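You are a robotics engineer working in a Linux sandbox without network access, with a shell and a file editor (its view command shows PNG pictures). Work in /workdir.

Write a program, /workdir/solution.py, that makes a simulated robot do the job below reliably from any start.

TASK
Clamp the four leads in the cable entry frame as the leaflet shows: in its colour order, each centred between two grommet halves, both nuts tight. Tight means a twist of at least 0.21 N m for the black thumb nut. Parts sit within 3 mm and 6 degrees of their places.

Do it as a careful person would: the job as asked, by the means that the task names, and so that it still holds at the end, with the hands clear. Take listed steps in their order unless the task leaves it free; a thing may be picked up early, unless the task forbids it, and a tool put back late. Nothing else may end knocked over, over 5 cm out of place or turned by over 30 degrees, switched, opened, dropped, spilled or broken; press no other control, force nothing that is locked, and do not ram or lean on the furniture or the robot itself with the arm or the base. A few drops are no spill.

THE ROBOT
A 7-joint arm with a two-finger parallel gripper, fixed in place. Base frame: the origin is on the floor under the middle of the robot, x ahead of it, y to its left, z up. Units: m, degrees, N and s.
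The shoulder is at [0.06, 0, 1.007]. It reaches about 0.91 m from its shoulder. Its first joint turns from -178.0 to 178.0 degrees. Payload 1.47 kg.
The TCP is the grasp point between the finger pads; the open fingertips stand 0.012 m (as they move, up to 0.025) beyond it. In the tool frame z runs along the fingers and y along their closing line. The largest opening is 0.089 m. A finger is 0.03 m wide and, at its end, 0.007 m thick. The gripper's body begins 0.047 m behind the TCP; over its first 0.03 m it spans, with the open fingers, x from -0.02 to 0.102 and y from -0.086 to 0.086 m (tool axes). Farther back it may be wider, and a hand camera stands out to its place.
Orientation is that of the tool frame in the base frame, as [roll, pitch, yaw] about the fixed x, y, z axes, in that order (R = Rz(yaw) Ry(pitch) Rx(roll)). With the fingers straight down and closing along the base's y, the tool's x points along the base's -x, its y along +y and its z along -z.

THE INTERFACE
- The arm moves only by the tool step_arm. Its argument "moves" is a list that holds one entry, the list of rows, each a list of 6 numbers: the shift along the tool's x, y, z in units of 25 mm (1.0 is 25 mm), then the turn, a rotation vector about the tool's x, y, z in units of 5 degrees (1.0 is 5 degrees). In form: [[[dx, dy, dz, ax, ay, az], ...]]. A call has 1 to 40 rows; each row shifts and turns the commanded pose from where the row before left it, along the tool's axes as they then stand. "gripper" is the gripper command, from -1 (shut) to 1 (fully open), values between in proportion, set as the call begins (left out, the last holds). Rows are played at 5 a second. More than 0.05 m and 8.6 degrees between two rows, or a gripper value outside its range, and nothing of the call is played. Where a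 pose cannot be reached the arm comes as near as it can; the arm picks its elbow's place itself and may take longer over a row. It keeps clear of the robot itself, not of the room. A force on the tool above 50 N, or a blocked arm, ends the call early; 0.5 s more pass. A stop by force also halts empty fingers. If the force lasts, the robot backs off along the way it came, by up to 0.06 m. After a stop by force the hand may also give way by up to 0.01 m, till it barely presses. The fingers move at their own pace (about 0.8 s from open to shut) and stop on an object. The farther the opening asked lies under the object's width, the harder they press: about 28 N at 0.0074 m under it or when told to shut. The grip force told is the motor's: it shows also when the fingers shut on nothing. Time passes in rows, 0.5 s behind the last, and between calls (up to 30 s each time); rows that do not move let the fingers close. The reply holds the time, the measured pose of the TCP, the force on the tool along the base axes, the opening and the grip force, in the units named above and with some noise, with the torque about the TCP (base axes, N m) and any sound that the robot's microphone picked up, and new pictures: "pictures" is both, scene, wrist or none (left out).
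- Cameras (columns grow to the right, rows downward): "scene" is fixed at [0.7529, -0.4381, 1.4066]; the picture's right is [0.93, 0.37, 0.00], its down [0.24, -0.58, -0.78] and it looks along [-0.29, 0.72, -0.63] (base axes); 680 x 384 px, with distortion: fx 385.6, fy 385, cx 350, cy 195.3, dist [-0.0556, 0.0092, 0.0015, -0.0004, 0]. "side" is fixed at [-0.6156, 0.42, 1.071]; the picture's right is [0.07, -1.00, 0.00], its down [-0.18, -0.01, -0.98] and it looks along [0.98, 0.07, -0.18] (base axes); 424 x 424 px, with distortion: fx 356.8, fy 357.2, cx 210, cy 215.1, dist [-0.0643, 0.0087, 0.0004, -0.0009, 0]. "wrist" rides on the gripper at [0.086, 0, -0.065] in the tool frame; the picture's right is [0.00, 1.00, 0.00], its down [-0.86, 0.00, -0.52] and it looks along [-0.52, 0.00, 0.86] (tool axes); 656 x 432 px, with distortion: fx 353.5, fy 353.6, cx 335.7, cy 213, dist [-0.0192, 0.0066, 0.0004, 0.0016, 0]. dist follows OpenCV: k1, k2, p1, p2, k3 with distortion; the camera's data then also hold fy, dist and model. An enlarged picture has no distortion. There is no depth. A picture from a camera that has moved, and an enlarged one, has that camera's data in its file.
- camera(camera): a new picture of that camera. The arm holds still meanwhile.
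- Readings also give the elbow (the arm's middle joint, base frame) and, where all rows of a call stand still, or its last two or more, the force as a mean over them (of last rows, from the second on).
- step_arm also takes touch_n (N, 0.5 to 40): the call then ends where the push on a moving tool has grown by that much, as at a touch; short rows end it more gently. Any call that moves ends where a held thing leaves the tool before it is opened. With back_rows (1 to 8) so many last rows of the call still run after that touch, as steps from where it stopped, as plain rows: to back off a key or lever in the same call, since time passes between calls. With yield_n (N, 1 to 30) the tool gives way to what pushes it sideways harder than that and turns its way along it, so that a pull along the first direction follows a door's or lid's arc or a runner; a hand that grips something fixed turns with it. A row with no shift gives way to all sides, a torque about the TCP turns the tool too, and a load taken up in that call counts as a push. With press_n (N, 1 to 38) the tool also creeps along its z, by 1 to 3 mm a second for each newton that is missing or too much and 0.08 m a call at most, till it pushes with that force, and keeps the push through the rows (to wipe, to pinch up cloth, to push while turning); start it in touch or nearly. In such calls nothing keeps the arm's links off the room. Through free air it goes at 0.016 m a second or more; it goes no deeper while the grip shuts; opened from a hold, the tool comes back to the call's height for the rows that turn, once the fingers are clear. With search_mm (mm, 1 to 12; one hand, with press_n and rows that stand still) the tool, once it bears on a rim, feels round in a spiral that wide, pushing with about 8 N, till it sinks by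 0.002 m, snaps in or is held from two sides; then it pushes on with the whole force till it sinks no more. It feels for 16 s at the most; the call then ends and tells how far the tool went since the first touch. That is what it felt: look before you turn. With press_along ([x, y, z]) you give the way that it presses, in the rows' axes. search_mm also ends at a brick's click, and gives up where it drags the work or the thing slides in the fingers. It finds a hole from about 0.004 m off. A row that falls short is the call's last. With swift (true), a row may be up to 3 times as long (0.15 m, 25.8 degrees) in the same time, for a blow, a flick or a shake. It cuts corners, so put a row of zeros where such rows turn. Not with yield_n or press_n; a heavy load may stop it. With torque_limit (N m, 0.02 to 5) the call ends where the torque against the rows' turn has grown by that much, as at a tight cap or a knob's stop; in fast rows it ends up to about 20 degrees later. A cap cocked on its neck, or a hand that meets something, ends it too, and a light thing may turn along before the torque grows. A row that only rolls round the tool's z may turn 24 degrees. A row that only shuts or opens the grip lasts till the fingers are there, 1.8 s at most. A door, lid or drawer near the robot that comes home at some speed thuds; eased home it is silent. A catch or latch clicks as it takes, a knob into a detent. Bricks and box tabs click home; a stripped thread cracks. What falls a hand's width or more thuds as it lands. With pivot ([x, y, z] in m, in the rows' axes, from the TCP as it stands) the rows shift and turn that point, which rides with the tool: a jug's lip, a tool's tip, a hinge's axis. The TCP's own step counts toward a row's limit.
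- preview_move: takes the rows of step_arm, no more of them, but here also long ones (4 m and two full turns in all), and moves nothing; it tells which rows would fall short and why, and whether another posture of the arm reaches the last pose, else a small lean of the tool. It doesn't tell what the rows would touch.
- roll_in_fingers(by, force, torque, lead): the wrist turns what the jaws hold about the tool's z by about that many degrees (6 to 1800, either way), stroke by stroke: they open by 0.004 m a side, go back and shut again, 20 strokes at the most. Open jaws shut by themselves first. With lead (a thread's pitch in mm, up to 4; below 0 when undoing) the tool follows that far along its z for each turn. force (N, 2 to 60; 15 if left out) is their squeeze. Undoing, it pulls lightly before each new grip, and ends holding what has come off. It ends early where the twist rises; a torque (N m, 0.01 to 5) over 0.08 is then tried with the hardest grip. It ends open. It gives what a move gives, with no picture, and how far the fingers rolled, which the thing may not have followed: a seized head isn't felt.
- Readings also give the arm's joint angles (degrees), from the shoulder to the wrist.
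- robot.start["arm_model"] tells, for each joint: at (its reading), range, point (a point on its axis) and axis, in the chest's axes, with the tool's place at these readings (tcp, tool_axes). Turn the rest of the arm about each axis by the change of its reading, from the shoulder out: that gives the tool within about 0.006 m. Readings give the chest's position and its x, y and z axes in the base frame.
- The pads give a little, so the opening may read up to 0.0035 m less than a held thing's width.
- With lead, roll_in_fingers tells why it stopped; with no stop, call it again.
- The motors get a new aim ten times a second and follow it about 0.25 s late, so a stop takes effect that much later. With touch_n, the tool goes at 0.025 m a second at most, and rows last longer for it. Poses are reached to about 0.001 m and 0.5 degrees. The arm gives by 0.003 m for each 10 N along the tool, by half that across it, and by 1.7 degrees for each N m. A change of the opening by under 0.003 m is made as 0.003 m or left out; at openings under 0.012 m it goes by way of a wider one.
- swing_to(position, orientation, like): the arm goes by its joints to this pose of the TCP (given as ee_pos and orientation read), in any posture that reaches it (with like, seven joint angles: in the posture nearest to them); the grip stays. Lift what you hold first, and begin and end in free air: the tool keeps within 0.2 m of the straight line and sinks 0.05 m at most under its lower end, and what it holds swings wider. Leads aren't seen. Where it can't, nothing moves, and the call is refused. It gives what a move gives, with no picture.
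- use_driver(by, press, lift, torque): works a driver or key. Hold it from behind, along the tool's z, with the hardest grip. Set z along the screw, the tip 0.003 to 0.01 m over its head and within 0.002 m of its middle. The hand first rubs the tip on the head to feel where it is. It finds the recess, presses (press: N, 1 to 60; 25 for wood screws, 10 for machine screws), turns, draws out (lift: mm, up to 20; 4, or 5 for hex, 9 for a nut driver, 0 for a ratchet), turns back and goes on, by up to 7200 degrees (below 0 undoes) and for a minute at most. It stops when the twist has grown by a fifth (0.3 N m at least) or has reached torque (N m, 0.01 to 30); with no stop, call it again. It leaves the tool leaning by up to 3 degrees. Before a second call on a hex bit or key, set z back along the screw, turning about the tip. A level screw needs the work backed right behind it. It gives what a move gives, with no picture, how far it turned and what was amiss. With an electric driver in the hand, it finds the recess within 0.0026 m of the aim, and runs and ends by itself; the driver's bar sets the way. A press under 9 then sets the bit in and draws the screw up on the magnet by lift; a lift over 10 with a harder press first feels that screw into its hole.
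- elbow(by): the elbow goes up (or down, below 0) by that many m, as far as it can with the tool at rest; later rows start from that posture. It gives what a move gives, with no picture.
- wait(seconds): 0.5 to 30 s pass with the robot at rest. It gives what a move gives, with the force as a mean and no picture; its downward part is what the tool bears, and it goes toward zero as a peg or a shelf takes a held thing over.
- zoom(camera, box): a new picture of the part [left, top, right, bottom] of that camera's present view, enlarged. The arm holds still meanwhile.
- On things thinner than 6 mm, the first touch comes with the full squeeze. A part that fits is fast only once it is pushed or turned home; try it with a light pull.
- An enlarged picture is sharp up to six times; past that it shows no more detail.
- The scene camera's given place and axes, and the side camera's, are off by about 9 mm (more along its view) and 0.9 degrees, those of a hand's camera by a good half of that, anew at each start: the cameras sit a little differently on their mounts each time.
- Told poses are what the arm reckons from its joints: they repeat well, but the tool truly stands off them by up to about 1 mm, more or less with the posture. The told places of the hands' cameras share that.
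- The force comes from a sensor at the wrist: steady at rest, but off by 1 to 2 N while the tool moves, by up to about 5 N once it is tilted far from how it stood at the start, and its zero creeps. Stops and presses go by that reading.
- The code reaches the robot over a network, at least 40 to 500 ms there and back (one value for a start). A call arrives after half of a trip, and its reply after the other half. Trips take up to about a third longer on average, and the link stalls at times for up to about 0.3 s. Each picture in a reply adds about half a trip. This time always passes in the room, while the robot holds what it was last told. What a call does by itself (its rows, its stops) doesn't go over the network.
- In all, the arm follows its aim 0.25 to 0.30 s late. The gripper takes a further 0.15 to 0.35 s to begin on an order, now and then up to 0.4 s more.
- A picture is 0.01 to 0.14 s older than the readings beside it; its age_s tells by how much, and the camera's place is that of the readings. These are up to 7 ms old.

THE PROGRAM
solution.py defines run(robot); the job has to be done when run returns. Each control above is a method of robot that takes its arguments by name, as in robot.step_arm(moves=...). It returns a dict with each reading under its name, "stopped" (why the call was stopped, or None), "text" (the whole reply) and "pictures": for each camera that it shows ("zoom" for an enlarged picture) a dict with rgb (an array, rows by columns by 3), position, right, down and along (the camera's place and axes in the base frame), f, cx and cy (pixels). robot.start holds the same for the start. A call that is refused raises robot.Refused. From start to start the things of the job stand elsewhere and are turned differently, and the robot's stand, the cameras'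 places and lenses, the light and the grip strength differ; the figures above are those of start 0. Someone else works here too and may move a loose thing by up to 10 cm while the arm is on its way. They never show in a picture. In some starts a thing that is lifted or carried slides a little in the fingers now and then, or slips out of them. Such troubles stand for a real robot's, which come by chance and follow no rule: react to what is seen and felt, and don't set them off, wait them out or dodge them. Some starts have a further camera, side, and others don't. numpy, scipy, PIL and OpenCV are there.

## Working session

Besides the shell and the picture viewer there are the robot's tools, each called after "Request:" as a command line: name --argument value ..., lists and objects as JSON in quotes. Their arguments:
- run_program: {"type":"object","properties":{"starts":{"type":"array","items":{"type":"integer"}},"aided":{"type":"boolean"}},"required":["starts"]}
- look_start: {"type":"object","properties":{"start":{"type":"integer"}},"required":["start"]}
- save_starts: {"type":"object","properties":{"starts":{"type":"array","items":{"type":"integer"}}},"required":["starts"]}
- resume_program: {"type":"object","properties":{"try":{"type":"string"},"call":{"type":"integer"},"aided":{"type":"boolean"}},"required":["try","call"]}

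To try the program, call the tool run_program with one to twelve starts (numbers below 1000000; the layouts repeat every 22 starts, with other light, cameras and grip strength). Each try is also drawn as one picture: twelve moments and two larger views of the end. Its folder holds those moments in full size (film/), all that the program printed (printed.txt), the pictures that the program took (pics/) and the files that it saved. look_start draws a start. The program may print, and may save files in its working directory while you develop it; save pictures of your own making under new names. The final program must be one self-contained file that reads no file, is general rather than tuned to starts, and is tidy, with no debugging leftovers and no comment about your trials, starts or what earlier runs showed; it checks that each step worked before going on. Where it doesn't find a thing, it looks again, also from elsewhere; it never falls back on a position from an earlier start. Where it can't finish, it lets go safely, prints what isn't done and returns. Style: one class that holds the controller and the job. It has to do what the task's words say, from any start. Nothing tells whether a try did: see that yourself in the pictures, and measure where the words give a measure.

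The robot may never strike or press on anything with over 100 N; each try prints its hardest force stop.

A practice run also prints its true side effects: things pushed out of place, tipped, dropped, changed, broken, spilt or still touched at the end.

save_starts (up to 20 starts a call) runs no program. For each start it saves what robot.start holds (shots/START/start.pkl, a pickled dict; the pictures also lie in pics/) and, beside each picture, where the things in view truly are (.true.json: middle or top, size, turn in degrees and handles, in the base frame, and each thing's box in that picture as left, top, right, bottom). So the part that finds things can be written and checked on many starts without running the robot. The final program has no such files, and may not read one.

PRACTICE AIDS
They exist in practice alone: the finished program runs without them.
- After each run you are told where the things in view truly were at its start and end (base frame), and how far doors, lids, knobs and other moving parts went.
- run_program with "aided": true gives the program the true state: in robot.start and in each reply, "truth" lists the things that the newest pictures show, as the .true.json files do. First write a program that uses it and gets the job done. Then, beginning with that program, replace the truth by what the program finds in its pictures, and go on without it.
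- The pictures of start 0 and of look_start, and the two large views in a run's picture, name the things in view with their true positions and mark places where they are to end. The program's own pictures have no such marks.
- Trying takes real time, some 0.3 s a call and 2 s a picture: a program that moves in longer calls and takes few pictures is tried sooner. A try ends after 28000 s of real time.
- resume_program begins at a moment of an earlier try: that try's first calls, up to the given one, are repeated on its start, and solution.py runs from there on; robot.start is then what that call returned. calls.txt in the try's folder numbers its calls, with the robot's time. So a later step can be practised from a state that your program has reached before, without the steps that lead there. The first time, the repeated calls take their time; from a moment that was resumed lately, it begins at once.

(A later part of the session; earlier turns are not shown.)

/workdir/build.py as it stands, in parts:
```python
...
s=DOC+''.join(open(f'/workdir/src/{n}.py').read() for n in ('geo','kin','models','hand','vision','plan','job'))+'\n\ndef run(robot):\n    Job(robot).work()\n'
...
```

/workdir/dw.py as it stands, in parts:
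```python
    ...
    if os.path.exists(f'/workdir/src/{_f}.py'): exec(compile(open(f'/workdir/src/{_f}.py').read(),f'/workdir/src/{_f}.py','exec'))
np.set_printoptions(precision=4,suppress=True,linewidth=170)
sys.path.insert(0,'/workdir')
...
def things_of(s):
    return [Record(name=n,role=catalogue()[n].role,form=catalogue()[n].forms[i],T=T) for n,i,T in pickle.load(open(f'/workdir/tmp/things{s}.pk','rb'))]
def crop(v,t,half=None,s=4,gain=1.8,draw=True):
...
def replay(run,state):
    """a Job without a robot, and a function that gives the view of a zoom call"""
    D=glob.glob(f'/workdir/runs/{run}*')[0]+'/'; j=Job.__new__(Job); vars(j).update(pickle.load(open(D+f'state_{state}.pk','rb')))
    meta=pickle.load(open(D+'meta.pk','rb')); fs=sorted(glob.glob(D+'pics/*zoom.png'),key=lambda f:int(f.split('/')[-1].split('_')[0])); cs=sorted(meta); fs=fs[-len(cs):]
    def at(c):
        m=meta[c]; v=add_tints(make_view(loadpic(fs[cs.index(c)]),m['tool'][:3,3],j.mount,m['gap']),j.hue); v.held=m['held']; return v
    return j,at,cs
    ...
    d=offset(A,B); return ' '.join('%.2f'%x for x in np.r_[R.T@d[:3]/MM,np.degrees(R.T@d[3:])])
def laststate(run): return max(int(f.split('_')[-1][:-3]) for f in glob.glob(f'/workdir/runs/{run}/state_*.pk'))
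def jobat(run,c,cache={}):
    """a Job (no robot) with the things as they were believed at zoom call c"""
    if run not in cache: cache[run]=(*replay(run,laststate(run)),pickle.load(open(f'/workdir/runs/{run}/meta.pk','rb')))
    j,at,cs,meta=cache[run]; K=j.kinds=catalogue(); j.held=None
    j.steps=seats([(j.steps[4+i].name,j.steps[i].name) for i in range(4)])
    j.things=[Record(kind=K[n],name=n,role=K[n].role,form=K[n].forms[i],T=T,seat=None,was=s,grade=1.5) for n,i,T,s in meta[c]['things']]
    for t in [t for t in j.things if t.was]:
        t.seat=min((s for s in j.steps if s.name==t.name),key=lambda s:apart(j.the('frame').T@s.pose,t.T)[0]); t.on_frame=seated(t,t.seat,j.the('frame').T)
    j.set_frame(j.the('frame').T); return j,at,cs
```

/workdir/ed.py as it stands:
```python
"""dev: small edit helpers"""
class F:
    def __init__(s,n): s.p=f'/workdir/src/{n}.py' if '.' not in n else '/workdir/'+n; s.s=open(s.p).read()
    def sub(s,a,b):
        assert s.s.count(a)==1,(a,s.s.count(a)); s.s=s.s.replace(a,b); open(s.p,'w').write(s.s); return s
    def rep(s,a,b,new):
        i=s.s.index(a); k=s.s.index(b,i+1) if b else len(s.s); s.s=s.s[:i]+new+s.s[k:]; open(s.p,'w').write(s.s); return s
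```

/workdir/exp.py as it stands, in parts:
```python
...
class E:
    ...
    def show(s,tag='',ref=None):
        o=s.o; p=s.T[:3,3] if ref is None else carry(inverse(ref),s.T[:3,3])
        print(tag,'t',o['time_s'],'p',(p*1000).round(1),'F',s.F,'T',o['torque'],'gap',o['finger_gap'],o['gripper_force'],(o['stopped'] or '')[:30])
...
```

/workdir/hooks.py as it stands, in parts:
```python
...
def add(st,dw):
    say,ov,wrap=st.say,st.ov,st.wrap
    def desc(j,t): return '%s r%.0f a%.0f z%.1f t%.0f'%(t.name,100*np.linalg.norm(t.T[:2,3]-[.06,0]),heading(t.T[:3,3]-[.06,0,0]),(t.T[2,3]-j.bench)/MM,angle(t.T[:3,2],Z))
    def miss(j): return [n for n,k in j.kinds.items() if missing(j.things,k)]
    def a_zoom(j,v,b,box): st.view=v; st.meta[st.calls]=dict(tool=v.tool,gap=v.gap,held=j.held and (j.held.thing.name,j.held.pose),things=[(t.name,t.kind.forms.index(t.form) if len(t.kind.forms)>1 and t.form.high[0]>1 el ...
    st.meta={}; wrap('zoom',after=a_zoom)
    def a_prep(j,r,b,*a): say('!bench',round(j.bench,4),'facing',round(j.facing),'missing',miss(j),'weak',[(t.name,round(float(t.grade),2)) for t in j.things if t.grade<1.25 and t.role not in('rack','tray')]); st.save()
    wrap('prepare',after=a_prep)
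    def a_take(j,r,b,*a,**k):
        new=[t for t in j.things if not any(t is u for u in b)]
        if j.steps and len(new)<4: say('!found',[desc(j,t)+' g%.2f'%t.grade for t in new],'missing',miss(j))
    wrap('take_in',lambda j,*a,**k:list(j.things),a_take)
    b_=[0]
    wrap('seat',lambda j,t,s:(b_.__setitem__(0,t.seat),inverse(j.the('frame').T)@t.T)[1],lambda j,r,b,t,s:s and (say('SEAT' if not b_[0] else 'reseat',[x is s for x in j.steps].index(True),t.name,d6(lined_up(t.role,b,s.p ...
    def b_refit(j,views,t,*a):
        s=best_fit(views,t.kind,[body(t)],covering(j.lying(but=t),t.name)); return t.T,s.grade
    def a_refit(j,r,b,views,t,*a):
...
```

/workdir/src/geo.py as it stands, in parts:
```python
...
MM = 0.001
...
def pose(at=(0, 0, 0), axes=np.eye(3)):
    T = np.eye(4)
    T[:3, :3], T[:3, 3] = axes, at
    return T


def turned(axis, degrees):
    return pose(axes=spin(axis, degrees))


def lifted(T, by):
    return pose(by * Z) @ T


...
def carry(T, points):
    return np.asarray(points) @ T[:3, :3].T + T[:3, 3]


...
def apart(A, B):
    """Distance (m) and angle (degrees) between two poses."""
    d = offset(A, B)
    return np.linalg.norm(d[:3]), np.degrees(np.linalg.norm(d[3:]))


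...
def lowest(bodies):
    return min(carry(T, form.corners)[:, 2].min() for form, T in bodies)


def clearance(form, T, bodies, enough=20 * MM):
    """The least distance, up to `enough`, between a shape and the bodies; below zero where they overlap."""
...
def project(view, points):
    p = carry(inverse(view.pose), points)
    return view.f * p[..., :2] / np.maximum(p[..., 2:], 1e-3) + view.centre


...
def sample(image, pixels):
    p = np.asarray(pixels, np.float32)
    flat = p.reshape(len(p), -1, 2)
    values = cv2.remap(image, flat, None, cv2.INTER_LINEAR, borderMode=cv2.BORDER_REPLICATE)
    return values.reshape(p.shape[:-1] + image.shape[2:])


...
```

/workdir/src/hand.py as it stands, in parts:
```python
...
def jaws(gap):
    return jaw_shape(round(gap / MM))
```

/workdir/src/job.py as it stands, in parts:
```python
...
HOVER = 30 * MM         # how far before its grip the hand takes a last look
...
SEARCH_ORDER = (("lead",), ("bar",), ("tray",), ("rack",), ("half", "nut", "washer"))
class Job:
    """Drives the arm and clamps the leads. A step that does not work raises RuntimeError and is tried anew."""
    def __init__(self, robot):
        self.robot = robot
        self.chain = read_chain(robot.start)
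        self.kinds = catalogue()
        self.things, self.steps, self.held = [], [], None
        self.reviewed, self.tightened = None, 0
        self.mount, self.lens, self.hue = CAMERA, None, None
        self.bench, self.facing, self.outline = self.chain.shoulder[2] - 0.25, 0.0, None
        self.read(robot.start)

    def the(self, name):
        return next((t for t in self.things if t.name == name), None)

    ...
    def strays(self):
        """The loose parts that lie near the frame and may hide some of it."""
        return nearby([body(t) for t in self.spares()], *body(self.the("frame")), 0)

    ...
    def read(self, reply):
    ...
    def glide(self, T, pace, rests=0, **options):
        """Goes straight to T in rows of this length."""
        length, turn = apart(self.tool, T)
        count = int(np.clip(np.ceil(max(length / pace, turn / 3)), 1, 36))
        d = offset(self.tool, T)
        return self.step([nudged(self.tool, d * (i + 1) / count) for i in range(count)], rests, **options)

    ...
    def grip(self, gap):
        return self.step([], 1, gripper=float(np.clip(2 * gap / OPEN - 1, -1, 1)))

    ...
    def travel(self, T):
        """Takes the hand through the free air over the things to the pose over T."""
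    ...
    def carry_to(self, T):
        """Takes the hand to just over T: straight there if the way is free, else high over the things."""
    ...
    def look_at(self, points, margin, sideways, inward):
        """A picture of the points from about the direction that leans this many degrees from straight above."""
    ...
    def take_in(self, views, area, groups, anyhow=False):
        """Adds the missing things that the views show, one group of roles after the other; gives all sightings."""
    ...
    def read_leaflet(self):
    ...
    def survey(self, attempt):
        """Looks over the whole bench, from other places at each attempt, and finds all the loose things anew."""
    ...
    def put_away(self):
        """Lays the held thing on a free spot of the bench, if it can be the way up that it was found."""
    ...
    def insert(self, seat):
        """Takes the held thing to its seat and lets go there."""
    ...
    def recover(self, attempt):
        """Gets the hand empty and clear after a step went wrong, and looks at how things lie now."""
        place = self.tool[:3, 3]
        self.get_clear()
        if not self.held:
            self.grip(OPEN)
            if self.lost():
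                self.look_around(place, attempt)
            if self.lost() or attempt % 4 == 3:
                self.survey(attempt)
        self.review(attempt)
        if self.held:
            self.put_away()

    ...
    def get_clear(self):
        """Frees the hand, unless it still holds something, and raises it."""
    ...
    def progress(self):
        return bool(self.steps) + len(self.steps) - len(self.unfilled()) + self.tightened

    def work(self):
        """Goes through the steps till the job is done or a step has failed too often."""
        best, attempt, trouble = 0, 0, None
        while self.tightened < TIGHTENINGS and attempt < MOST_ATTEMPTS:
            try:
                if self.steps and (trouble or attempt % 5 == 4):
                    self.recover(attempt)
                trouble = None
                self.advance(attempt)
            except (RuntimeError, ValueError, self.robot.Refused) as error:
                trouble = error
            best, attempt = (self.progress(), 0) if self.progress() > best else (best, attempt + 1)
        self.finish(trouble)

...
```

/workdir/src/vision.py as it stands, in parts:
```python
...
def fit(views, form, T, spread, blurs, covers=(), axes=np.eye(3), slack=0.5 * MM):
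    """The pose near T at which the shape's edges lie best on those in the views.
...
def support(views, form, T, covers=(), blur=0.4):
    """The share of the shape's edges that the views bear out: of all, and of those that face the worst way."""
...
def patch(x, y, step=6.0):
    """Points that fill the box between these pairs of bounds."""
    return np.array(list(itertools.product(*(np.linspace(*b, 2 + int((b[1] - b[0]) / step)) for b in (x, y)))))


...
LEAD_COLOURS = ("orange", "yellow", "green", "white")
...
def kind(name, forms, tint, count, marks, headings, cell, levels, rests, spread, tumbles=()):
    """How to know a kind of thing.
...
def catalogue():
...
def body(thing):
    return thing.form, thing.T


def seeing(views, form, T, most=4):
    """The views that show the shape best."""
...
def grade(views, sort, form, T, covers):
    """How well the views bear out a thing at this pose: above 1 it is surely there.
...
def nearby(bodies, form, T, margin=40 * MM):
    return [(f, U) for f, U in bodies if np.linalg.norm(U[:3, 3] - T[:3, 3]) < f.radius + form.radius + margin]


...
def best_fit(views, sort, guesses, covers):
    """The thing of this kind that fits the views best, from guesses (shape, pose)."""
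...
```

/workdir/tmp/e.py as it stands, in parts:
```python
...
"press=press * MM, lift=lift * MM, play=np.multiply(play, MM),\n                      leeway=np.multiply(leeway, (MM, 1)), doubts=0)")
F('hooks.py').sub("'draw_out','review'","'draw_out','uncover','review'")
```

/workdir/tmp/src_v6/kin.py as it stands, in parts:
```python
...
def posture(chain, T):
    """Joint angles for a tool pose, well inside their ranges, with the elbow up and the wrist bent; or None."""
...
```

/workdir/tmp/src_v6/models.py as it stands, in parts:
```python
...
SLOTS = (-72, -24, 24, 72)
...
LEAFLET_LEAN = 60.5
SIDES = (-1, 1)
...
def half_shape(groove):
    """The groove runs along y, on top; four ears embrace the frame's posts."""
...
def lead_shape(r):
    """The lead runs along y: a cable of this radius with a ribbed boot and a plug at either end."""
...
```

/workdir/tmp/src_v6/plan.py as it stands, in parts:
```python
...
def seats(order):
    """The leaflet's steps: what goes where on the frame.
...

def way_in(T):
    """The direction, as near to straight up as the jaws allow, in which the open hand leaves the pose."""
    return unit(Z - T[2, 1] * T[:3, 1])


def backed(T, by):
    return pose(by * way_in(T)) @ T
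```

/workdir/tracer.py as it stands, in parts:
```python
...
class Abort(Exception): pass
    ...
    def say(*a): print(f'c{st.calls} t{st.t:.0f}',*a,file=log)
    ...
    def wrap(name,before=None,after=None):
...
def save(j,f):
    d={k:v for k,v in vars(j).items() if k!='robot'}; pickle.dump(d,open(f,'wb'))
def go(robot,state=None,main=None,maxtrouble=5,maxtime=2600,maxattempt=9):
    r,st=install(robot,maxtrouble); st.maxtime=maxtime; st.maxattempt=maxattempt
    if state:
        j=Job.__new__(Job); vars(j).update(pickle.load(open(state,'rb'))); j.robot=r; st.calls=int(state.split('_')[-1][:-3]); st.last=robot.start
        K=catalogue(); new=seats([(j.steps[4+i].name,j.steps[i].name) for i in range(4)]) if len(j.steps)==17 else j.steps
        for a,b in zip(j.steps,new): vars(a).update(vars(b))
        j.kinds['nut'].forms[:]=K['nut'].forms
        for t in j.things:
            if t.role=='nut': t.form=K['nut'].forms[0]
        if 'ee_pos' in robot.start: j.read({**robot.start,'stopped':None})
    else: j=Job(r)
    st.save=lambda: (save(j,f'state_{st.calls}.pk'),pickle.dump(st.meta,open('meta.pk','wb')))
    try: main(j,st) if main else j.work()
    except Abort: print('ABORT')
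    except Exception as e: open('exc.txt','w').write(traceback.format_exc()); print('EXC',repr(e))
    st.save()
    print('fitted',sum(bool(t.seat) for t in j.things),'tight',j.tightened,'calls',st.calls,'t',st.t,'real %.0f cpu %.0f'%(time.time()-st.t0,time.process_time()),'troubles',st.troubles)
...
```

```bash
cd /workdir && cat > tmp/e2.py <<'EOF'
import sys; sys.path.insert(0,'/workdir')
from ed import F
v=F('vision')
v.sub('def kind(name, forms, tint','def kind(name, form, tint').sub('forms=forms, tint','form=form, tint')
for n in ('leaflet','frame','tray','rack','bar','washer','nut'): v.sub(f'[{n}_shape()]',f'{n}_shape()')
v.sub('[half_shape(groove)]','half_shape(groove)')
v.sub('''LEVEL, OVER, ACROSS = np''','''LOOSE = (6, 6, 8, 10, 10, 10)
LEVEL, OVER, ACROSS = np''')
v.sub('''    flat, loose = (6, 6, 0.3, 0.05, 0.05, 4), (6, 6, 8, 10, 10, 10)
''','''    flat = (6, 6, 0.3, 0.05, 0.05, 4)
''').sub('[14], [LEVEL], loose,','[14], [LEVEL], LOOSE,')
v.rep('''    forms = [lead_shape(7.5)''','''def body(thing)''','''    return {sort.name: sort for sort in kinds}


def lead_kind(colour, radius):
    cable, beside = patch((-38, 38), (-2, 2)), patch((-30, 30), (-15, 15), 31)
    boots = np.vstack([patch((50 * s, 66 * s)[::s], (-3, 3)) for s in SIDES])
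    return kind(colour + " lead", lead_shape(radius), colour, 1, [(0.7, cable), ("black", 0.5, boots), (-0.6, beside)],
                range(0, 180, 4), 2, [11, 24], [ACROSS], LOOSE,
                [turned(X, tilt) for tilt in (0, 15, -15, 30, -30, 50, -50)])


''')
v.rep('''def best_fit(views''','''    if sort.role == "half" and views:''','''def best_fit(views, sort, guesses, covers):
    """The thing of this kind that fits the views best, from guesses of its pose."""
    form, grades = sort.form, [0]
    views, covers = seeing(views, form, guesses[0]), nearby(covers, form, guesses[0])
    size = np.clip(form.radius / (60 * MM), 1, 2)
    for blurs, spare, keep in ((size * np.array([3, 3, 2, 1.5, 1]), guesses[:1], 4),
                               ((1.5, 1, 0.7, 0.5, 0.4, 0.3, 0.3, 0.2), [], 1)):
        if views:
            guesses = spare + [fit(views, form, T, sort.spread, blurs, covers) for T in guesses]
            grades = [grade(views, sort, T, covers) for T in guesses]
            guesses = [guesses[i] for i in np.argsort(grades)[::-1][:keep]]
    T = guesses[0]
''')
v.sub('def grade(views, sort, form, T, covers)','def grade(views, sort, T, covers)')
v.sub('''    tinted = Record(solids=form.solids[:1], riders=[]) if sort.role == "lead" else form
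''','''    tinted = Record(solids=sort.form.solids[:1], riders=[]) if sort.role == "lead" else sort.form
''').sub('return support(views, form, T, covers)[0] + max(fill','return support(views, sort.form, T, covers)[0] + max(fill')
v.sub('''        guesses = [(seen.form, lifted(T, max(0, bench - lowest([(seen.form, T)]))))
''','''        guesses = [lifted(T, max(0, bench - lowest([(seen.form, T)])))
''')
v.rep('''    fits = [best_fit(views, sort, [(form, T @ rest)''','''    if not tumbled:''','''    fits = [best_fit(views, sort, [T @ rest for rest in sort.rests], covers) for T in places[:most]]
    fits += [best_fit(views, sort, [T], covers) for name, T in hints if name == sort.name]
''')
v.rep('''def colour_order''',None,'''def read_lanes(view, leaflet):
    """The leads in the leaflet's view from above, from the end with the label on; None if they are unclear.

    Each is given by its colour and by whether it is one of the two thick ones, which its boots show."""
    def share(tint, points):
        points = np.c_[points, np.zeros(len(points))] * MM
        return sample(view.tints[tint], project(view, carry(leaflet @ turned(X, LEAFLET_LEAN), points))[None]).mean()

    readings, places = [], np.outer(SLOTS, (0.4, 0))
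    cable, boot = np.array([(0, 10), (0, 12), (0, 14)]), patch((-6, 6), (24, 26), 0.25)
    for middle, way in itertools.product(patch((130, 140), (42, 52), 1.0), SIDES):
        label = share("yellow", middle + way * np.array([(-36, -11), (-34, -11), (-23, -11), (-21, -11)]))
        lanes = [{colour: share(colour, middle + way * (at + cable)) for colour in LEAD_COLOURS} for at in places]
        order = max(itertools.permutations(LEAD_COLOURS), key=lambda o: sum(lane[c] for lane, c in zip(lanes, o)))
        readings.append((min(label, *(lane[colour] for lane, colour in zip(lanes, order))), order, middle, way))
    clarity, order, middle, way = max(readings, key=lambda reading: reading[0])
    widths = np.array([sum(share("black", middle + way * (at + s * boot)) for s in SIDES) for at in places])
    thick = widths > np.median(widths)
    clear = clarity > 0.5 and widths[thick].min() > 1.15 * widths[~thick].max()
    return list(zip(order, thick)) if clear else None
''')
j=F('job')
j.sub('grade([view], thing.kind, thing.form, T, covers)','grade([view], thing.kind, T, covers)')
j.sub('best_fit(views, thing.kind, [(thing.form, T) for T in poses], covers)','best_fit(views, thing.kind, poses, covers)')
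j.sub('best_fit(views, frame.kind, [body(frame)], self.strays())','best_fit(views, frame.kind, [frame.T], self.strays())')
j.sub('''        self.take_in(views, self.outline, SEARCH_ORDER)
        self.read_leaflet()
''','''        steps = self.read_leaflet()
        self.take_in(views, self.outline, SEARCH_ORDER)
        self.steps = steps
''')
j.rep('''    def read_leaflet(self):''','''    def survey(''','''    def read_leaflet(self):
        """Learns from the leaflet which leads there are and gives its steps; thick leads lie in blue halves."""
        leaflet = self.the("leaflet")
        panel = carry(leaflet.T @ turned(X, LEAFLET_LEAN), np.c_[patch((67, 200), (9, 96), 200), np.zeros(4)] * MM)
        for sideways, inward in ((0, 35), (20, 30), (-20, 30), (0, 20)):
            view = self.look_at(panel, 15 * MM, sideways, inward)
            lanes = read_lanes(view, fit([view], *body(leaflet), (4, 4, 1, 0.2, 0.05, 1), (3, 2, 1.5, 1, 0.7, 0.5)))
            if lanes:
                self.kinds.update({colour + " lead": lead_kind(colour, 7.5 if thick else 5) for colour, thick in lanes})
                return seats([(colour + " lead", "blue half" if thick else "black half") for colour, thick in lanes])
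        raise RuntimeError("the leaflet cannot be read")

''')
# planning: no repeats, no straight wrist on the way
j.sub('''        self.reviewed, self.tightened = None, 0
''','''        self.reviewed, self.tightened, self.tried = None, 0, []
''')
j.sub('''        """How much room the jaws have at T while they move between two gaps; None where the hand cannot be."""
''','''        """How much room the jaws have at T while they move between two gaps.

        None where the hand cannot be or get to, or has been twice without bringing the job on."""
''')
j.sub('''                or any(clearance(jaws(opening), backed(T, by * MM), bodies, MM) < MM for by in (14, 28))):
            return None
''','''                or any(clearance(jaws(opening), backed(T, by * MM), bodies, MM) < MM for by in (14, 28))
                or sum(np.all(np.less(apart(T, U), (3 * MM, 4))) for U in self.tried) > 1):
            return None
        if bent_back(joints) and any(posture(self.chain, lifted(T, by * MM)) is None for by in (45, 90, 135)):
            return None
''')
j.sub('''        hold = way.hold
        self.grip(way.opening)
''','''        hold = way.hold
        self.tried.append(thing.T @ hold.pose)
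        self.grip(way.opening)
''')
j.sub('''        self.carry_to(T)
        self.glide(lifted(T, 12''','''        self.tried += [lifted(T, 3 * MM), lifted(T, 8 * MM)]
        self.carry_to(T)
        self.glide(lifted(T, 12''')
j.sub('''        self.grip(gap)
        self.travel(backed(T, HOVER))''','''        self.tried.append(T)
        self.grip(gap)
        self.travel(backed(T, HOVER))''')
j.sub('''            best, attempt = (self.progress(), 0) if self.progress() > best else (best, attempt + 1)
''','''            attempt += 1
            if self.progress() > best:
                best, attempt, self.tried = self.progress(), 0, []
''')
F('kin').s
k=F('kin'); k.s+='''

def bent_back(joints):
    """Whether the wrist is bent outward, so that it would pass through its straight posture as the hand rises."""
    return joints[5] * np.cos(np.radians(joints[4])) < 0
'''; open(k.p,'w').write(k.s)
EOF
python3 tmp/e2.py && grep -n "tried" src/job.py
```

```text
18:    """Drives the arm and clamps the leads. A step that does not work raises RuntimeError and is tried anew."""
25:        self.reviewed, self.tightened, self.tried = None, 0, []
325:        tried = []
327:            if (thing.role in PARTS and missing(self.things, thing.kind) and thing.grade > 0.6 and len(tried) < 3
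328:                    and not any(same_place(thing, other) for other in tried)):
329:                tried.append(thing)
459:                or sum(np.all(np.less(apart(T, U), (3 * MM, 4))) for U in self.tried) > 1):
541:        self.tried.append(thing.T @ hold.pose)
596:        self.tried += [lifted(T, 3 * MM), lifted(T, 8 * MM)]
666:        self.tried.append(T)
929:                best, attempt, self.tried = self.progress(), 0, []
```

```bash
cd /workdir && cat > tmp/e3.py <<'EOF'
import sys; sys.path.insert(0,'/workdir')
from ed import F
j=F('job')
j.sub('sum(np.all(np.less(apart(T, U), (3 * MM, 4))) for U in self.tried) > 1','sum(much_the_same(T, U) for U in self.tried) > 1')
j.sub('self.tried += [lifted(T, 3 * MM), lifted(T, 8 * MM)]','self.tried.append(T)')
j.sub('''        tried = []
        for thing in sorted(self.take_in''','''        spots = []
        for thing in sorted(self.take_in''').sub('len(tried) < 3','len(spots) < 3').sub('for other in tried)):\n                tried.append(thing)','for other in spots)):\n                spots.append(thing)')
F('plan').sub('''def way_in(T):''','''def much_the_same(T, U):
    """Whether the hand would take the same way to either pose."""
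    return np.hypot(*(T - U)[:2, 3]) < 3 * MM and np.all(np.less(apart(T, U), (10 * MM, 4)))


def way_in(T):''')
j.sub('''        try:
            self.get_clear()
            if self.held:
                self.put_away()
            if not undone:''','''        for _ in range(6):
            with contextlib.suppress(*self.faults):
                self.get_clear()
                if self.held:
                    self.put_away()
                break
        try:
            if not undone:''')
j.sub('''            except (RuntimeError, ValueError, self.robot.Refused) as error:
                trouble''','''            except self.faults as error:
                trouble''').sub('''        except (RuntimeError, ValueError, self.robot.Refused) as error:
            undone''','''        except self.faults as error:
            undone''')
j.sub('''        self.robot = robot
''','''        self.robot, self.faults = robot, (RuntimeError, ValueError, robot.Refused)
''')
d=F('dw.py')
d.sub("np.set_printoptions(","""def fullcat():
    K=catalogue(); K.update({c+' lead':lead_kind(c,r) for c,r in zip(LEAD_COLOURS,(7.5,5,7.5,5))}); return K
np.set_printoptions(""")
d.sub("K=j.kinds=catalogue(); j.held=None","K=j.kinds=fullcat(); j.held=None; j.tried=[]").sub("form=K[n].forms[i],T=T,seat=None,was","form=K[n].form,T=T,seat=None,was")
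d.sub("role=catalogue()[n].role,form=catalogue()[n].forms[i]","role=fullcat()[n].role,form=fullcat()[n].form")
h=F('hooks.py'); h.sub("t.kind.forms.index(t.form) if len(t.kind.forms)>1 and t.form.high[0]>1 else int(t.role=='lead' and t.form.high[0]<.009)","0").sub("s=best_fit(views,t.kind,[body(t)],","s=best_fit(views,t.kind,[t.T],")
h.sub("    wrap('prepare',after=a_prep)\n","    wrap('prepare',after=a_prep); wrap('read_leaflet',after=lambda j,r,b:say('!lanes',[s.name for s in r[:8]]) if [s.name[:3] for s in r[:8]]!=['blu','bla','blu','bla','ora','yel','gre','whi'] else 0)\n")
t=F('tracer.py'); t.rep("        K=catalogue(); new=","        if 'ee_pos' in robot.start: j.read","        j.faults=(RuntimeError,robot.Refused)\n")
t.sub("if k!='robot'}","if k not in('robot','faults')}").sub("    else: j=Job(r)\n","    else: j=Job(r); j.faults=(RuntimeError,robot.Refused)\n")
EOF
python3 tmp/e3.py && python3 build.py && cat > t_lane.py <<'EOF'
from dw import *
import re
src=open('src/vision.py').read(); i=src.index('def read_lanes'); exec(src[i:].replace("return list(zip(order, thick)) if clear else None","return clarity,order,widths"))
for run in sorted(glob.glob('runs/04[345]_start*')):
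    run=run[5:]
    try: j,at,cs=replay(run,min(int(f.split('_')[-1][:-3]) for f in glob.glob(f'runs/{run}/state_*.pk')))
    except Exception as e: print(run,'skip',repr(e)[:50]); continue
    if len(cs)<22: continue
    v=at(cs[21]); L=j.the('leaflet')
    c,o,w=read_lanes(v,fit([v],*body(L),(4,4,1,.2,.05,1),(3,2,1.5,1,.7,.5)))
    print(run,round(c,2),[x[0] for x in o],(w*6).round(1),round(min(w[0],w[2])/max(w[1],w[3]),2))
EOF
./py t_lane.py
```

```text
lines 2087 unused []
long []
043_start100 0.69 ['o', 'y', 'g', 'w'] [7.4 5.5 7.4 5.4] 1.33
043_start102 0.45 ['o', 'y', 'g', 'w'] [6.2 4.9 6.9 5.2] 1.21
043_start103 0.78 ['o', 'y', 'g', 'w'] [6.2 4.9 6.6 4.9] 1.27
043_start104 0.66 ['o', 'y', 'g', 'w'] [7.3 5.5 7.4 5.3] 1.32
043_start105 0.44 ['o', 'y', 'g', 'w'] [7.3 5.4 7.2 5.3] 1.34
043_start109 0.7 ['o', 'y', 'g', 'w'] [7.2 5.4 7.2 5.4] 1.33
043_start89 0.49 ['o', 'y', 'g', 'w'] [6.3 4.8 6.5 4.9] 1.28
043_start91 0.87 ['o', 'y', 'g', 'w'] [7.5 5.7 7.5 5.5] 1.32
043_start93 0.72 ['o', 'y', 'g', 'w'] [7.  5.1 6.9 5. ] 1.34
043_start95 0.5 ['o', 'y', 'g', 'w'] [6.1 4.6 6.3 4.6] 1.31
043_start96 0.68 ['o', 'y', 'g', 'w'] [7.1 5.3 7.1 5.1] 1.34
043_start98 0.55 ['o', 'y', 'g', 'w'] [5.5 4.1 5.6 4.2] 1.31
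044_start110 0.62 ['o', 'y', 'g', 'w'] [7.3 5.5 7.3 5.3] 1.33
044_start112 0.46 ['o', 'y', 'g', 'w'] [6.1 4.6 6.6 4.9] 1.25
044_start114 0.74 ['o', 'y', 'g', 'w'] [6.3 4.8 6.4 4.9] 1.29
044_start116 0.73 ['o', 'y', 'g', 'w'] [7.2 5.4 7.3 5.4] 1.34
044_start118 0.82 ['o', 'y', 'g', 'w'] [7.2 5.3 7.2 5.3] 1.34
044_start119 0.72 ['o', 'y', 'g', 'w'] [7.2 5.4 7.3 5.4] 1.33
044_start120 0.73 ['o', 'y', 'g', 'w'] [5.6 4.3 6.  4.5] 1.24
044_start121 0.63 ['o', 'y', 'g', 'w'] [7.1 5.2 7.1 5.2] 1.35
044_start123 0.65 ['o', 'y', 'g', 'w'] [7.  5.3 7.1 5.2] 1.33
044_start128 0.81 ['o', 'y', 'g', 'w'] [6.5 5.  6.6 5. ] 1.29
044_start129 0.59 ['o', 'y', 'g', 'w'] [5.  3.7 5.2 3.9] 1.28
044_start130 0.6 ['o', 'y', 'g', 'w'] [6.3 4.8 6.3 4.8] 1.31
045_start132 0.68 ['o', 'y', 'g', 'w'] [7.3 5.4 7.2 5.4] 1.32
045_start133 0.74 ['o', 'y', 'g', 'w'] [7.4 5.6 7.4 5.5] 1.33
045_start135 0.85 ['o', 'y', 'g', 'w'] [7.3 5.6 7.2 5.5] 1.3
045_start136 0.7 ['o', 'y', 'g', 'w'] [6.  4.5 6.  4.5] 1.33
045_start137 0.81 ['o', 'y', 'g', 'w'] [5.9 4.5 6.2 4.5] 1.31
045_start139 0.62 ['o', 'y', 'g', 'w'] [6.3 4.8 6.5 4.8] 1.3
045_start144 0.8 ['o', 'y', 'g', 'w'] [5.8 4.4 6.  4.5] 1.3
045_start146 0.46 ['o', 'y', 'g', 'w'] [7.2 5.4 7.2 5.3] 1.33
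045_start147 0.61 ['o', 'y', 'g', 'w'] [6.1 4.7 6.3 4.8] 1.29
045_start148 0.55 ['o', 'y', 'g', 'w'] [6.2 4.7 6.4 4.8] 1.3
045_start149 0.78 ['o', 'y', 'g', 'w'] [6.3 4.7 6.6 4.9] 1.3
045_start151 0.54 ['o', 'y', 'g', 'w'] [5.8 4.4 6.  4.4] 1.31
```

```bash
cd /workdir && cat > t_lane2.py <<'EOF'
from dw import *
src=open('src/vision.py').read(); i=src.index('def read_lanes'); exec(src[i:].replace("return list(zip(order, thick)) if clear else None","return clarity,order,np.array([[share(c, middle + way * (at + cable)) for c in LEAD_COLOURS] for at in places]),share('yellow', middle + way * np.array([(-36, -11), (-34, -11), (-23, -11), (-21, -11)])),max([r[0] for r in readings if r[1]!=order]+[0]),middle"))
for run in ('043_start102','043_start105','043_start89','044_start112','045_start146','045_start151','043_start98'):
    j,at,cs=replay(run,min(int(f.split('_')[-1][:-3]) for f in glob.glob(f'runs/{run}/state_*.pk')))
    v=at(cs[21]); L=j.the('leaflet')
    c,o,w,l,other,m=read_lanes(v,fit([v],*body(L),(4,4,1,.2,.05,1),(3,2,1.5,1,.7,.5)))
    print(run,round(c,2),np.diag(w).round(2),(w-np.diag(np.diag(w))).max().round(2),'label',round(l,2),'other',round(other,3),m)
EOF
./py t_lane2.py
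```

```text
043_start102 0.45 [0.99 0.95 0.99 0.45] 0.05 label 0.94 other 0.007 [132.7273  44.7273]
043_start105 0.44 [0.99 0.95 1.   0.44] 0.05 label 0.96 other 0.008 [133.6364  46.5455]
043_start89 0.49 [1.   0.95 1.   0.49] 0.05 label 0.92 other 0.015 [134.5455  44.7273]
044_start112 0.46 [1.   0.96 1.   0.46] 0.04 label 0.95 other 0.007 [133.6364  44.7273]
045_start146 0.46 [1.   0.96 1.   0.46] 0.04 label 0.96 other 0.007 [132.7273  45.6364]
045_start151 0.54 [1.   0.95 1.   0.54] 0.04 label 0.95 other 0.008 [132.7273  44.7273]
043_start98 0.55 [1.   0.94 1.   0.55] 0.06 label 0.94 other 0.006 [133.6364  44.7273]
```

```bash
cd /workdir && cat > tmp/e4.py <<'EOF'
import sys; sys.path.insert(0,'/workdir')
from ed import F
v=F('vision')
v.sub('''        readings.append((min(label, *(lane[colour] for lane, colour in zip(lanes, order))), order, middle, way))
''','''        plainest = sorted(lane[colour] for lane, colour in zip(lanes, order))[1:]
        readings.append((min(label, *plainest), order, middle, way))
''').sub('1.15 * widths','1.12 * widths')
EOF
python3 tmp/e4.py && ./py t_lane.py | awk '{print $2,$3$4$5$6,$NF}' | sort | tr '\n' ';' ; cp sol_dev.py solution.py; cat solution.py
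```

```text
0.95 ['o','y','g','w'] 1.29;0.95 ['o','y','g','w'] 1.32;0.95 ['o','y','g','w'] 1.33;0.95 ['o','y','g','w'] 1.33;0.95 ['o','y','g','w'] 1.33;0.95 ['o','y','g','w'] 1.33;0.95 ['o','y','g','w'] 1.35;0.96 ['o','y','g','w'] 1.23;0.96 ['o','y','g','w'] 1.3;0.96 ['o','y','g','w'] 1.32;0.96 ['o','y','g','w'] 1.32;0.96 ['o','y','g','w'] 1.33;0.96 ['o','y','g','w'] 1.33;0.96 ['o','y','g','w'] 1.33;0.96 ['o','y','g','w'] 1.33;0.96 ['o','y','g','w'] 1.33;0.96 ['o','y','g','w'] 1.33;0.96 ['o','y','g','w'] 1.33;0.96 ['o','y','g','w'] 1.33;0.96 ['o','y','g','w'] 1.34;0.96 ['o','y','g','w'] 1.34;0.96 ['o','y','g','w'] 1.34;0.96 ['o','y','g','w'] 1.34;0.96 ['o','y','g','w'] 1.34;0.96 ['o','y','g','w'] 1.34;0.96 ['o','y','g','w'] 1.34;0.96 ['o','y','g','w'] 1.35;0.96 ['o','y','g','w'] 1.35;0.96 ['o','y','g','w'] 1.35;0.96 ['o','y','g','w'] 1.35;0.96 ['o','y','g','w'] 1.35;0.96 ['o','y','g','w'] 1.35;0.96 ['o','y','g','w'] 1.35;0.97 ['o','y','g','w'] 1.31;0.97 ['o','y','g','w'] 1.32;0.97 ['o','y','g','w'] 1.35;import sys; sys.path.insert(0,'/workdir')
import tracer
def run(robot):
    tracer.go(robot,maxtrouble=12,maxtime=3300,maxattempt=10)
```

Request:
run_program --starts '[163,164,165,154,157,159,161,166,168,169,170,171]'

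```text
start 163: the program ran to its end; ended at 2070 s after 902 calls; force stops 0; side effects: none; picture: runs/047_start163/film.png
truly, at the start (base frame, m): 
truly, at the end (base frame, m): cable entry frame middle [0.402, 0.369, 0.782], turned -139.0 degrees; orange sample lead middle [0.457, 0.416, 0.777], turned 41.0 degrees; blue grommet half middle [0.457, 0.416, 0.769], turned -139.0 degrees; blue grommet half middle [0.384, 0.353, 0.787], turned 41.0 degrees; yellow sample lead middle [0.421, 0.384, 0.777], turned -139.0 degrees; black grommet half middle [0.421, 0.385, 0.769], turned 41.0 degrees; black grommet half middle [0.348, 0.322, 0.787], turned 41.0 degrees; green sample lead middle [0.384, 0.353, 0.777], turned 41.0 degrees; blue grommet half middle [0.384, 0.353, 0.769], turned -139.0 degrees; blue grommet half middle [0.457, 0.416, 0.787], turned 41.0 degrees; white sample lead middle [0.348, 0.322, 0.777], turned 41.0 degrees; black grommet half middle [0.347, 0.322, 0.769], turned 41.0 degrees; black grommet half middle [0.421, 0.385, 0.787], turned 41.0 degrees; clamp bar middle [0.402, 0.369, 0.802], turned 41.0 degrees; black thumb nut middle [0.479, 0.435, 0.818], turned 130.0 degrees; black thumb nut middle [0.326, 0.303, 0.818], turned 175.0 degrees
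Done.
fitted 17 tight 3 calls 902 t 2068.9 real 1988 cpu 151 troubles 2

start 164: the program ran to its end; ended at 1707 s after 846 calls; force stops 0; side effects: none; picture: runs/047_start164/film.png
truly, at the start (base frame, m): 
truly, at the end (base frame, m): cable entry frame middle [0.348, 0.401, 0.782], turned -129.0 degrees; orange sample lead middle [0.393, 0.457, 0.777], turned 51.0 degrees; blue grommet half middle [0.393, 0.457, 0.769], turned -129.0 degrees; blue grommet half middle [0.332, 0.382, 0.787], turned 51.0 degrees; yellow sample lead middle [0.362, 0.42, 0.777], turned -130.0 degrees; black grommet half middle [0.362, 0.419, 0.769], turned 50.0 degrees; black grommet half middle [0.303, 0.345, 0.787], turned 52.0 degrees; green sample lead middle [0.333, 0.381, 0.777], turned -129.0 degrees; blue grommet half middle [0.332, 0.382, 0.769], turned -129.0 degrees; blue grommet half middle [0.393, 0.457, 0.787], turned 51.0 degrees; white sample lead middle [0.303, 0.345, 0.777], turned 51.0 degrees; black grommet half middle [0.303, 0.345, 0.769], turned -129.0 degrees; black grommet half middle [0.362, 0.419, 0.787], turned 51.0 degrees; clamp bar middle [0.348, 0.4, 0.802], turned 51.0 degrees; brass washer middle [0.411, 0.479, 0.81], turned 15.0 degrees; brass washer middle [0.0, 0.175, 0.056], turned -3.0 degrees
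Done.
fitted 17 tight 3 calls 846 t 1706.5 real 1896 cpu 134 troubles 0

start 165: the program ran to its end; ended at 1809 s after 996 calls; force stops 0; side effects: none; picture: runs/047_start165/film.png
truly, at the start (base frame, m): cable entry frame middle [0.5, 0.084, 0.782], turned -40.0 degrees; orange sample lead middle [0.47, 0.285, 0.765], turned -90.0 degrees; blue grommet half middle [0.744, -0.289, 0.749], turned 72.0 degrees; blue grommet half middle [0.343, -0.368, 0.749], turned -80.0 degrees; yellow sample lead middle [0.47, 0.235, 0.763], turned -90.0 degrees; black grommet half middle [0.471, -0.078, 0.749], turned -163.0 degrees; black grommet half middle [0.457, -0.452, 0.749], turned -128.0 degrees; green sample lead middle [0.47, 0.385, 0.765], turned -90.0 degrees; blue grommet half middle [0.385, -0.187, 0.749], turned 65.0 degrees; blue grommet half middle [0.319, -0.262, 0.749], turned -70.0 degrees; white sample lead middle [0.47, 0.335, 0.763], turned -90.0 degrees; black grommet half middle [0.339, -0.081, 0.749], turned -38.0 degrees; black grommet half middle [0.298, -0.171, 0.749], turned -114.0 degrees; clamp bar middle [0.59, -0.22, 0.759], turned -111.0 degrees; brass washer middle [0.504, -0.223, 0.752], turned 174.0 degrees; brass washer middle [0.506, -0.265, 0.756], turned 174.0 degrees
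truly, at the end (base frame, m): cable entry frame middle [0.499, 0.084, 0.782], turned -40.0 degrees; orange sample lead middle [0.444, 0.128, 0.777], turned -40.0 degrees; blue grommet half middle [0.518, 0.068, 0.769], turned -39.0 degrees; blue grommet half middle [0.518, 0.069, 0.787], turned -39.0 degrees; yellow sample lead middle [0.481, 0.098, 0.777], turned -40.0 degrees; black grommet half middle [0.481, 0.099, 0.769], turned 140.0 degrees; black grommet half middle [0.555, 0.038, 0.787], turned -40.0 degrees; green sample lead middle [0.518, 0.068, 0.777], turned -39.0 degrees; blue grommet half middle [0.444, 0.129, 0.769], turned -40.0 degrees; blue grommet half middle [0.444, 0.13, 0.787], turned -39.0 degrees; white sample lead middle [0.555, 0.037, 0.777], turned -40.0 degrees; black grommet half middle [0.555, 0.038, 0.769], turned 140.0 degrees; black grommet half middle [0.481, 0.099, 0.787], turned -40.0 degrees; clamp bar middle [0.499, 0.083, 0.802], turned 141.0 degrees; brass washer middle [0.422, 0.148, 0.81], turned -17.0 degrees; brass washer middle [0.578, 0.019, 0.81], turned -5.0 degrees
Done.
fitted 17 tight 3 calls 996 t 1809.0 real 2051 cpu 136 troubles 1

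start 154: the program ran to its end; ended at 1721 s after 798 calls; force stops 0; side effects: none; picture: runs/047_start154/film.png
truly, at the start (base frame, m): 
truly, at the end (base frame, m): cable entry frame middle [0.486, 0.47, 0.782], turned 77.0 degrees; orange sample lead middle [0.468, 0.4, 0.777], turned -104.0 degrees; blue grommet half middle [0.491, 0.493, 0.769], turned -103.0 degrees; blue grommet half middle [0.491, 0.493, 0.787], turned 77.0 degrees; yellow sample lead middle [0.479, 0.447, 0.777], turned -103.0 degrees; black grommet half middle [0.48, 0.447, 0.769], turned -103.0 degrees; black grommet half middle [0.503, 0.54, 0.787], turned 76.0 degrees; green sample lead middle [0.487, 0.494, 0.777], turned -103.0 degrees; blue grommet half middle [0.469, 0.4, 0.769], turned -104.0 degrees; blue grommet half middle [0.469, 0.4, 0.787], turned 77.0 degrees; white sample lead middle [0.501, 0.54, 0.777], turned -104.0 degrees; black grommet half middle [0.502, 0.54, 0.769], turned -104.0 degrees; black grommet half middle [0.48, 0.447, 0.787], turned 76.0 degrees; clamp bar middle [0.486, 0.469, 0.802], turned 77.0 degrees; brass washer middle [0.509, 0.568, 0.81], turned 92.0 degrees; black thumb nut middle [0.462, 0.372, 0.818], turned 6.0 degrees
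Not done: the green lead is off centre
fitted 17 tight 3 calls 798 t 1720.8 real 1894 cpu 158 troubles 0

start 157: the program ran to its end; ended at 1621 s after 868 calls; force stops 0; side effects: none; picture: runs/047_start157/film.png
truly, at the start (base frame, m): 
truly, at the end (base frame, m): cable entry frame middle [0.476, -0.064, 0.782], turned 85.0 degrees; orange sample lead middle [0.47, -0.135, 0.777], turned -95.0 degrees; blue grommet half middle [0.471, -0.135, 0.769], turned 85.0 degrees; blue grommet half middle [0.478, -0.04, 0.787], turned -94.0 degrees; yellow sample lead middle [0.474, -0.088, 0.777], turned -95.0 degrees; black grommet half middle [0.474, -0.088, 0.769], turned -95.0 degrees; black grommet half middle [0.482, 0.008, 0.787], turned 85.0 degrees; green sample lead middle [0.478, -0.041, 0.777], turned -95.0 degrees; blue grommet half middle [0.478, -0.041, 0.769], turned 85.0 degrees; blue grommet half middle [0.471, -0.136, 0.787], turned -94.0 degrees; white sample lead middle [0.482, 0.008, 0.777], turned -95.0 degrees; black grommet half middle [0.482, 0.008, 0.769], turned 85.0 degrees; black grommet half middle [0.475, -0.088, 0.787], turned -95.0 degrees; clamp bar middle [0.476, -0.064, 0.802], turned -95.0 degrees; brass washer middle [0.469, -0.165, 0.81], turned 58.0 degrees; brass washer middle [0.485, 0.037, 0.81], turned -19.0 degrees
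Done.
fitted 17 tight 3 calls 868 t 1620.5 real 1778 cpu 134 troubles 1

start 159: the program ran to its end; ended at 1543 s after 788 calls; force stops 0; side effects: none; picture: runs/047_start159/film.png
truly, at the start (base frame, m): 
truly, at the end (base frame, m): cable entry frame middle [0.372, 0.445, 0.782], turned -52.0 degrees; orange sample lead middle [0.326, 0.501, 0.777], turned -52.0 degrees; blue grommet half middle [0.327, 0.501, 0.769], turned -52.0 degrees; blue grommet half middle [0.387, 0.426, 0.787], turned 128.0 degrees; yellow sample lead middle [0.356, 0.463, 0.777], turned -52.0 degrees; black grommet half middle [0.357, 0.464, 0.769], turned 128.0 degrees; black grommet half middle [0.416, 0.388, 0.787], turned 128.0 degrees; green sample lead middle [0.387, 0.426, 0.777], turned -52.0 degrees; blue grommet half middle [0.387, 0.426, 0.769], turned 128.0 degrees; blue grommet half middle [0.327, 0.502, 0.787], turned 129.0 degrees; white sample lead middle [0.415, 0.388, 0.777], turned -52.0 degrees; black grommet half middle [0.416, 0.388, 0.769], turned 128.0 degrees; black grommet half middle [0.357, 0.464, 0.787], turned 128.0 degrees; clamp bar middle [0.372, 0.444, 0.802], turned 128.0 degrees; black thumb nut middle [0.309, 0.524, 0.818], turned 8.0 degrees; black thumb nut middle [0.434, 0.365, 0.818], turned -171.0 degrees
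Done.
fitted 17 tight 3 calls 788 t 1542.6 real 1677 cpu 137 troubles 1

start 161: the program ran to its end; ended at 1687 s after 982 calls; force stops 0; side effects: none; picture: runs/047_start161/film.png
truly, at the start (base frame, m): 
truly, at the end (base frame, m): cable entry frame middle [0.467, 0.047, 0.782], turned 20.0 degrees; orange sample lead middle [0.399, 0.023, 0.777], turned -160.0 degrees; blue grommet half middle [0.399, 0.022, 0.769], turned 20.0 degrees; blue grommet half middle [0.49, 0.055, 0.787], turned 20.0 degrees; yellow sample lead middle [0.444, 0.039, 0.777], turned -160.0 degrees; black grommet half middle [0.444, 0.039, 0.769], turned 20.0 degrees; black grommet half middle [0.534, 0.072, 0.787], turned 20.0 degrees; green sample lead middle [0.49, 0.055, 0.777], turned -159.0 degrees; blue grommet half middle [0.49, 0.055, 0.769], turned -159.0 degrees; blue grommet half middle [0.4, 0.023, 0.787], turned 20.0 degrees; white sample lead middle [0.534, 0.073, 0.777], turned -160.0 degrees; black grommet half middle [0.535, 0.072, 0.769], turned -160.0 degrees; black grommet half middle [0.444, 0.039, 0.787], turned 20.0 degrees; clamp bar middle [0.468, 0.046, 0.802], turned 20.0 degrees; brass washer middle [0.372, 0.012, 0.81], turned -8.0 degrees; brass washer middle [0.562, 0.082, 0.81], turned 171.0 degrees
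Done.
fitted 17 tight 3 calls 982 t 1686.5 real 1877 cpu 128 troubles 0

start 166: the program ran to its end; ended at 1664 s after 800 calls; force stops 0; side effects: none; picture: runs/047_start166/film.png
truly, at the start (base frame, m): 
truly, at the end (base frame, m): cable entry frame middle [0.303, 0.436, 0.782], turned -42.0 degrees; orange sample lead middle [0.25, 0.484, 0.777], turned -42.0 degrees; blue grommet half middle [0.322, 0.42, 0.769], turned 138.0 degrees; blue grommet half middle [0.322, 0.42, 0.787], turned 138.0 degrees; yellow sample lead middle [0.285, 0.452, 0.777], turned -42.0 degrees; black grommet half middle [0.286, 0.453, 0.769], turned 138.0 degrees; black grommet half middle [0.357, 0.388, 0.787], turned 138.0 degrees; green sample lead middle [0.321, 0.42, 0.777], turned 138.0 degrees; blue grommet half middle [0.25, 0.484, 0.769], turned 138.0 degrees; blue grommet half middle [0.25, 0.484, 0.787], turned 138.0 degrees; white sample lead middle [0.357, 0.388, 0.777], turned -42.0 degrees; black grommet half middle [0.357, 0.388, 0.769], turned 138.0 degrees; black grommet half middle [0.286, 0.452, 0.787], turned 138.0 degrees; clamp bar middle [0.303, 0.437, 0.802], turned -42.0 degrees; brass washer middle [0.379, 0.369, 0.81], turned 77.0 degrees; brass washer middle [0.228, 0.504, 0.81], turned 121.0 degrees
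Done.
fitted 17 tight 3 calls 800 t 1663.1 real 1796 cpu 126 troubles 1

start 168: the program ran to its end; ended at 1626 s after 782 calls; force stops 0; side effects: none; picture: runs/047_start168/film.png
truly, at the start (base frame, m): 
truly, at the end (base frame, m): cable entry frame middle [0.493, -0.037, 0.782], turned -102.0 degrees; orange sample lead middle [0.508, 0.033, 0.777], turned -103.0 degrees; blue grommet half middle [0.508, 0.033, 0.769], turned 77.0 degrees; blue grommet half middle [0.488, -0.061, 0.787], turned 78.0 degrees; yellow sample lead middle [0.497, -0.014, 0.777], turned -102.0 degrees; black grommet half middle [0.498, -0.014, 0.769], turned 78.0 degrees; black grommet half middle [0.477, -0.108, 0.787], turned -102.0 degrees; green sample lead middle [0.488, -0.061, 0.777], turned 78.0 degrees; blue grommet half middle [0.488, -0.061, 0.769], turned 78.0 degrees; blue grommet half middle [0.508, 0.033, 0.787], turned 78.0 degrees; white sample lead middle [0.476, -0.108, 0.777], turned -103.0 degrees; black grommet half middle [0.477, -0.108, 0.769], turned -103.0 degrees; black grommet half middle [0.498, -0.014, 0.787], turned 78.0 degrees; clamp bar middle [0.493, -0.037, 0.802], turned 77.0 degrees; brass washer middle [0.515, 0.061, 0.81], turned 0.0 degrees; black thumb nut middle [0.515, 0.061, 0.818], turned -111.0 degrees
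Done.
fitted 17 tight 3 calls 782 t 1625.4 real 1716 cpu 137 troubles 2

start 169: the program ran to its end; ended at 1483 s after 761 calls; force stops 0; side effects: none; picture: runs/047_start169/film.png
truly, at the start (base frame, m): 
truly, at the end (base frame, m): cable entry frame middle [0.468, 0.336, 0.782], turned -83.0 degrees; orange sample lead middle [0.458, 0.407, 0.777], turned -83.0 degrees; blue grommet half middle [0.459, 0.407, 0.769], turned -83.0 degrees; blue grommet half middle [0.471, 0.312, 0.787], turned 97.0 degrees; yellow sample lead middle [0.465, 0.359, 0.777], turned -83.0 degrees; black grommet half middle [0.465, 0.359, 0.769], turned -83.0 degrees; black grommet half middle [0.477, 0.264, 0.787], turned 97.0 degrees; green sample lead middle [0.471, 0.312, 0.777], turned -83.0 degrees; blue grommet half middle [0.471, 0.312, 0.769], turned 97.0 degrees; blue grommet half middle [0.459, 0.407, 0.787], turned 97.0 degrees; white sample lead middle [0.477, 0.265, 0.777], turned -83.0 degrees; black grommet half middle [0.477, 0.265, 0.769], turned -83.0 degrees; black grommet half middle [0.465, 0.36, 0.787], turned 97.0 degrees; clamp bar middle [0.468, 0.335, 0.802], turned 98.0 degrees; brass washer middle [0.455, 0.435, 0.81], turned -135.0 degrees; brass washer middle [0.481, 0.235, 0.81], turned 129.0 degrees
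Done.
fitted 17 tight 3 calls 759 t 1482.4 real 1621 cpu 118 troubles 0

start 170: the program ran to its end; ended at 1630 s after 810 calls; force stops 0; side effects: none; picture: runs/047_start170/film.png
truly, at the start (base frame, m): 
truly, at the end (base frame, m): cable entry frame middle [0.418, 0.36, 0.782], turned 37.0 degrees; orange sample lead middle [0.362, 0.317, 0.777], turned 37.0 degrees; blue grommet half middle [0.361, 0.317, 0.769], turned -143.0 degrees; blue grommet half middle [0.438, 0.375, 0.787], turned 37.0 degrees; yellow sample lead middle [0.399, 0.345, 0.777], turned -52.0 degrees; black grommet half middle [0.399, 0.346, 0.769], turned -143.0 degrees; black grommet half middle [0.476, 0.404, 0.787], turned 37.0 degrees; green sample lead middle [0.437, 0.375, 0.777], turned -143.0 degrees; blue grommet half middle [0.438, 0.375, 0.769], turned 37.0 degrees; blue grommet half middle [0.361, 0.317, 0.787], turned 37.0 degrees; white sample lead middle [0.477, 0.403, 0.777], turned 37.0 degrees; black grommet half middle [0.476, 0.404, 0.769], turned -143.0 degrees; black grommet half middle [0.399, 0.346, 0.787], turned 37.0 degrees; clamp bar middle [0.418, 0.36, 0.802], turned -143.0 degrees; brass washer middle [0.338, 0.3, 0.81], turned 97.0 degrees; brass washer middle [0.499, 0.421, 0.81], turned -114.0 degrees
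Done.
fitted 17 tight 3 calls 810 t 1629.9 real 1735 cpu 123 troubles 0

start 171: the program ran to its end; ended at 516 s after 330 calls; force stops 0; side effects: ef lead2 is still touched; picture: runs/047_start171/film.png
truly, at the start (base frame, m): 
truly, at the end (base frame, m): 
ABORT
fitted 6 tight 0 calls 330 t 515.9 real 532 cpu 50 troubles 12
```

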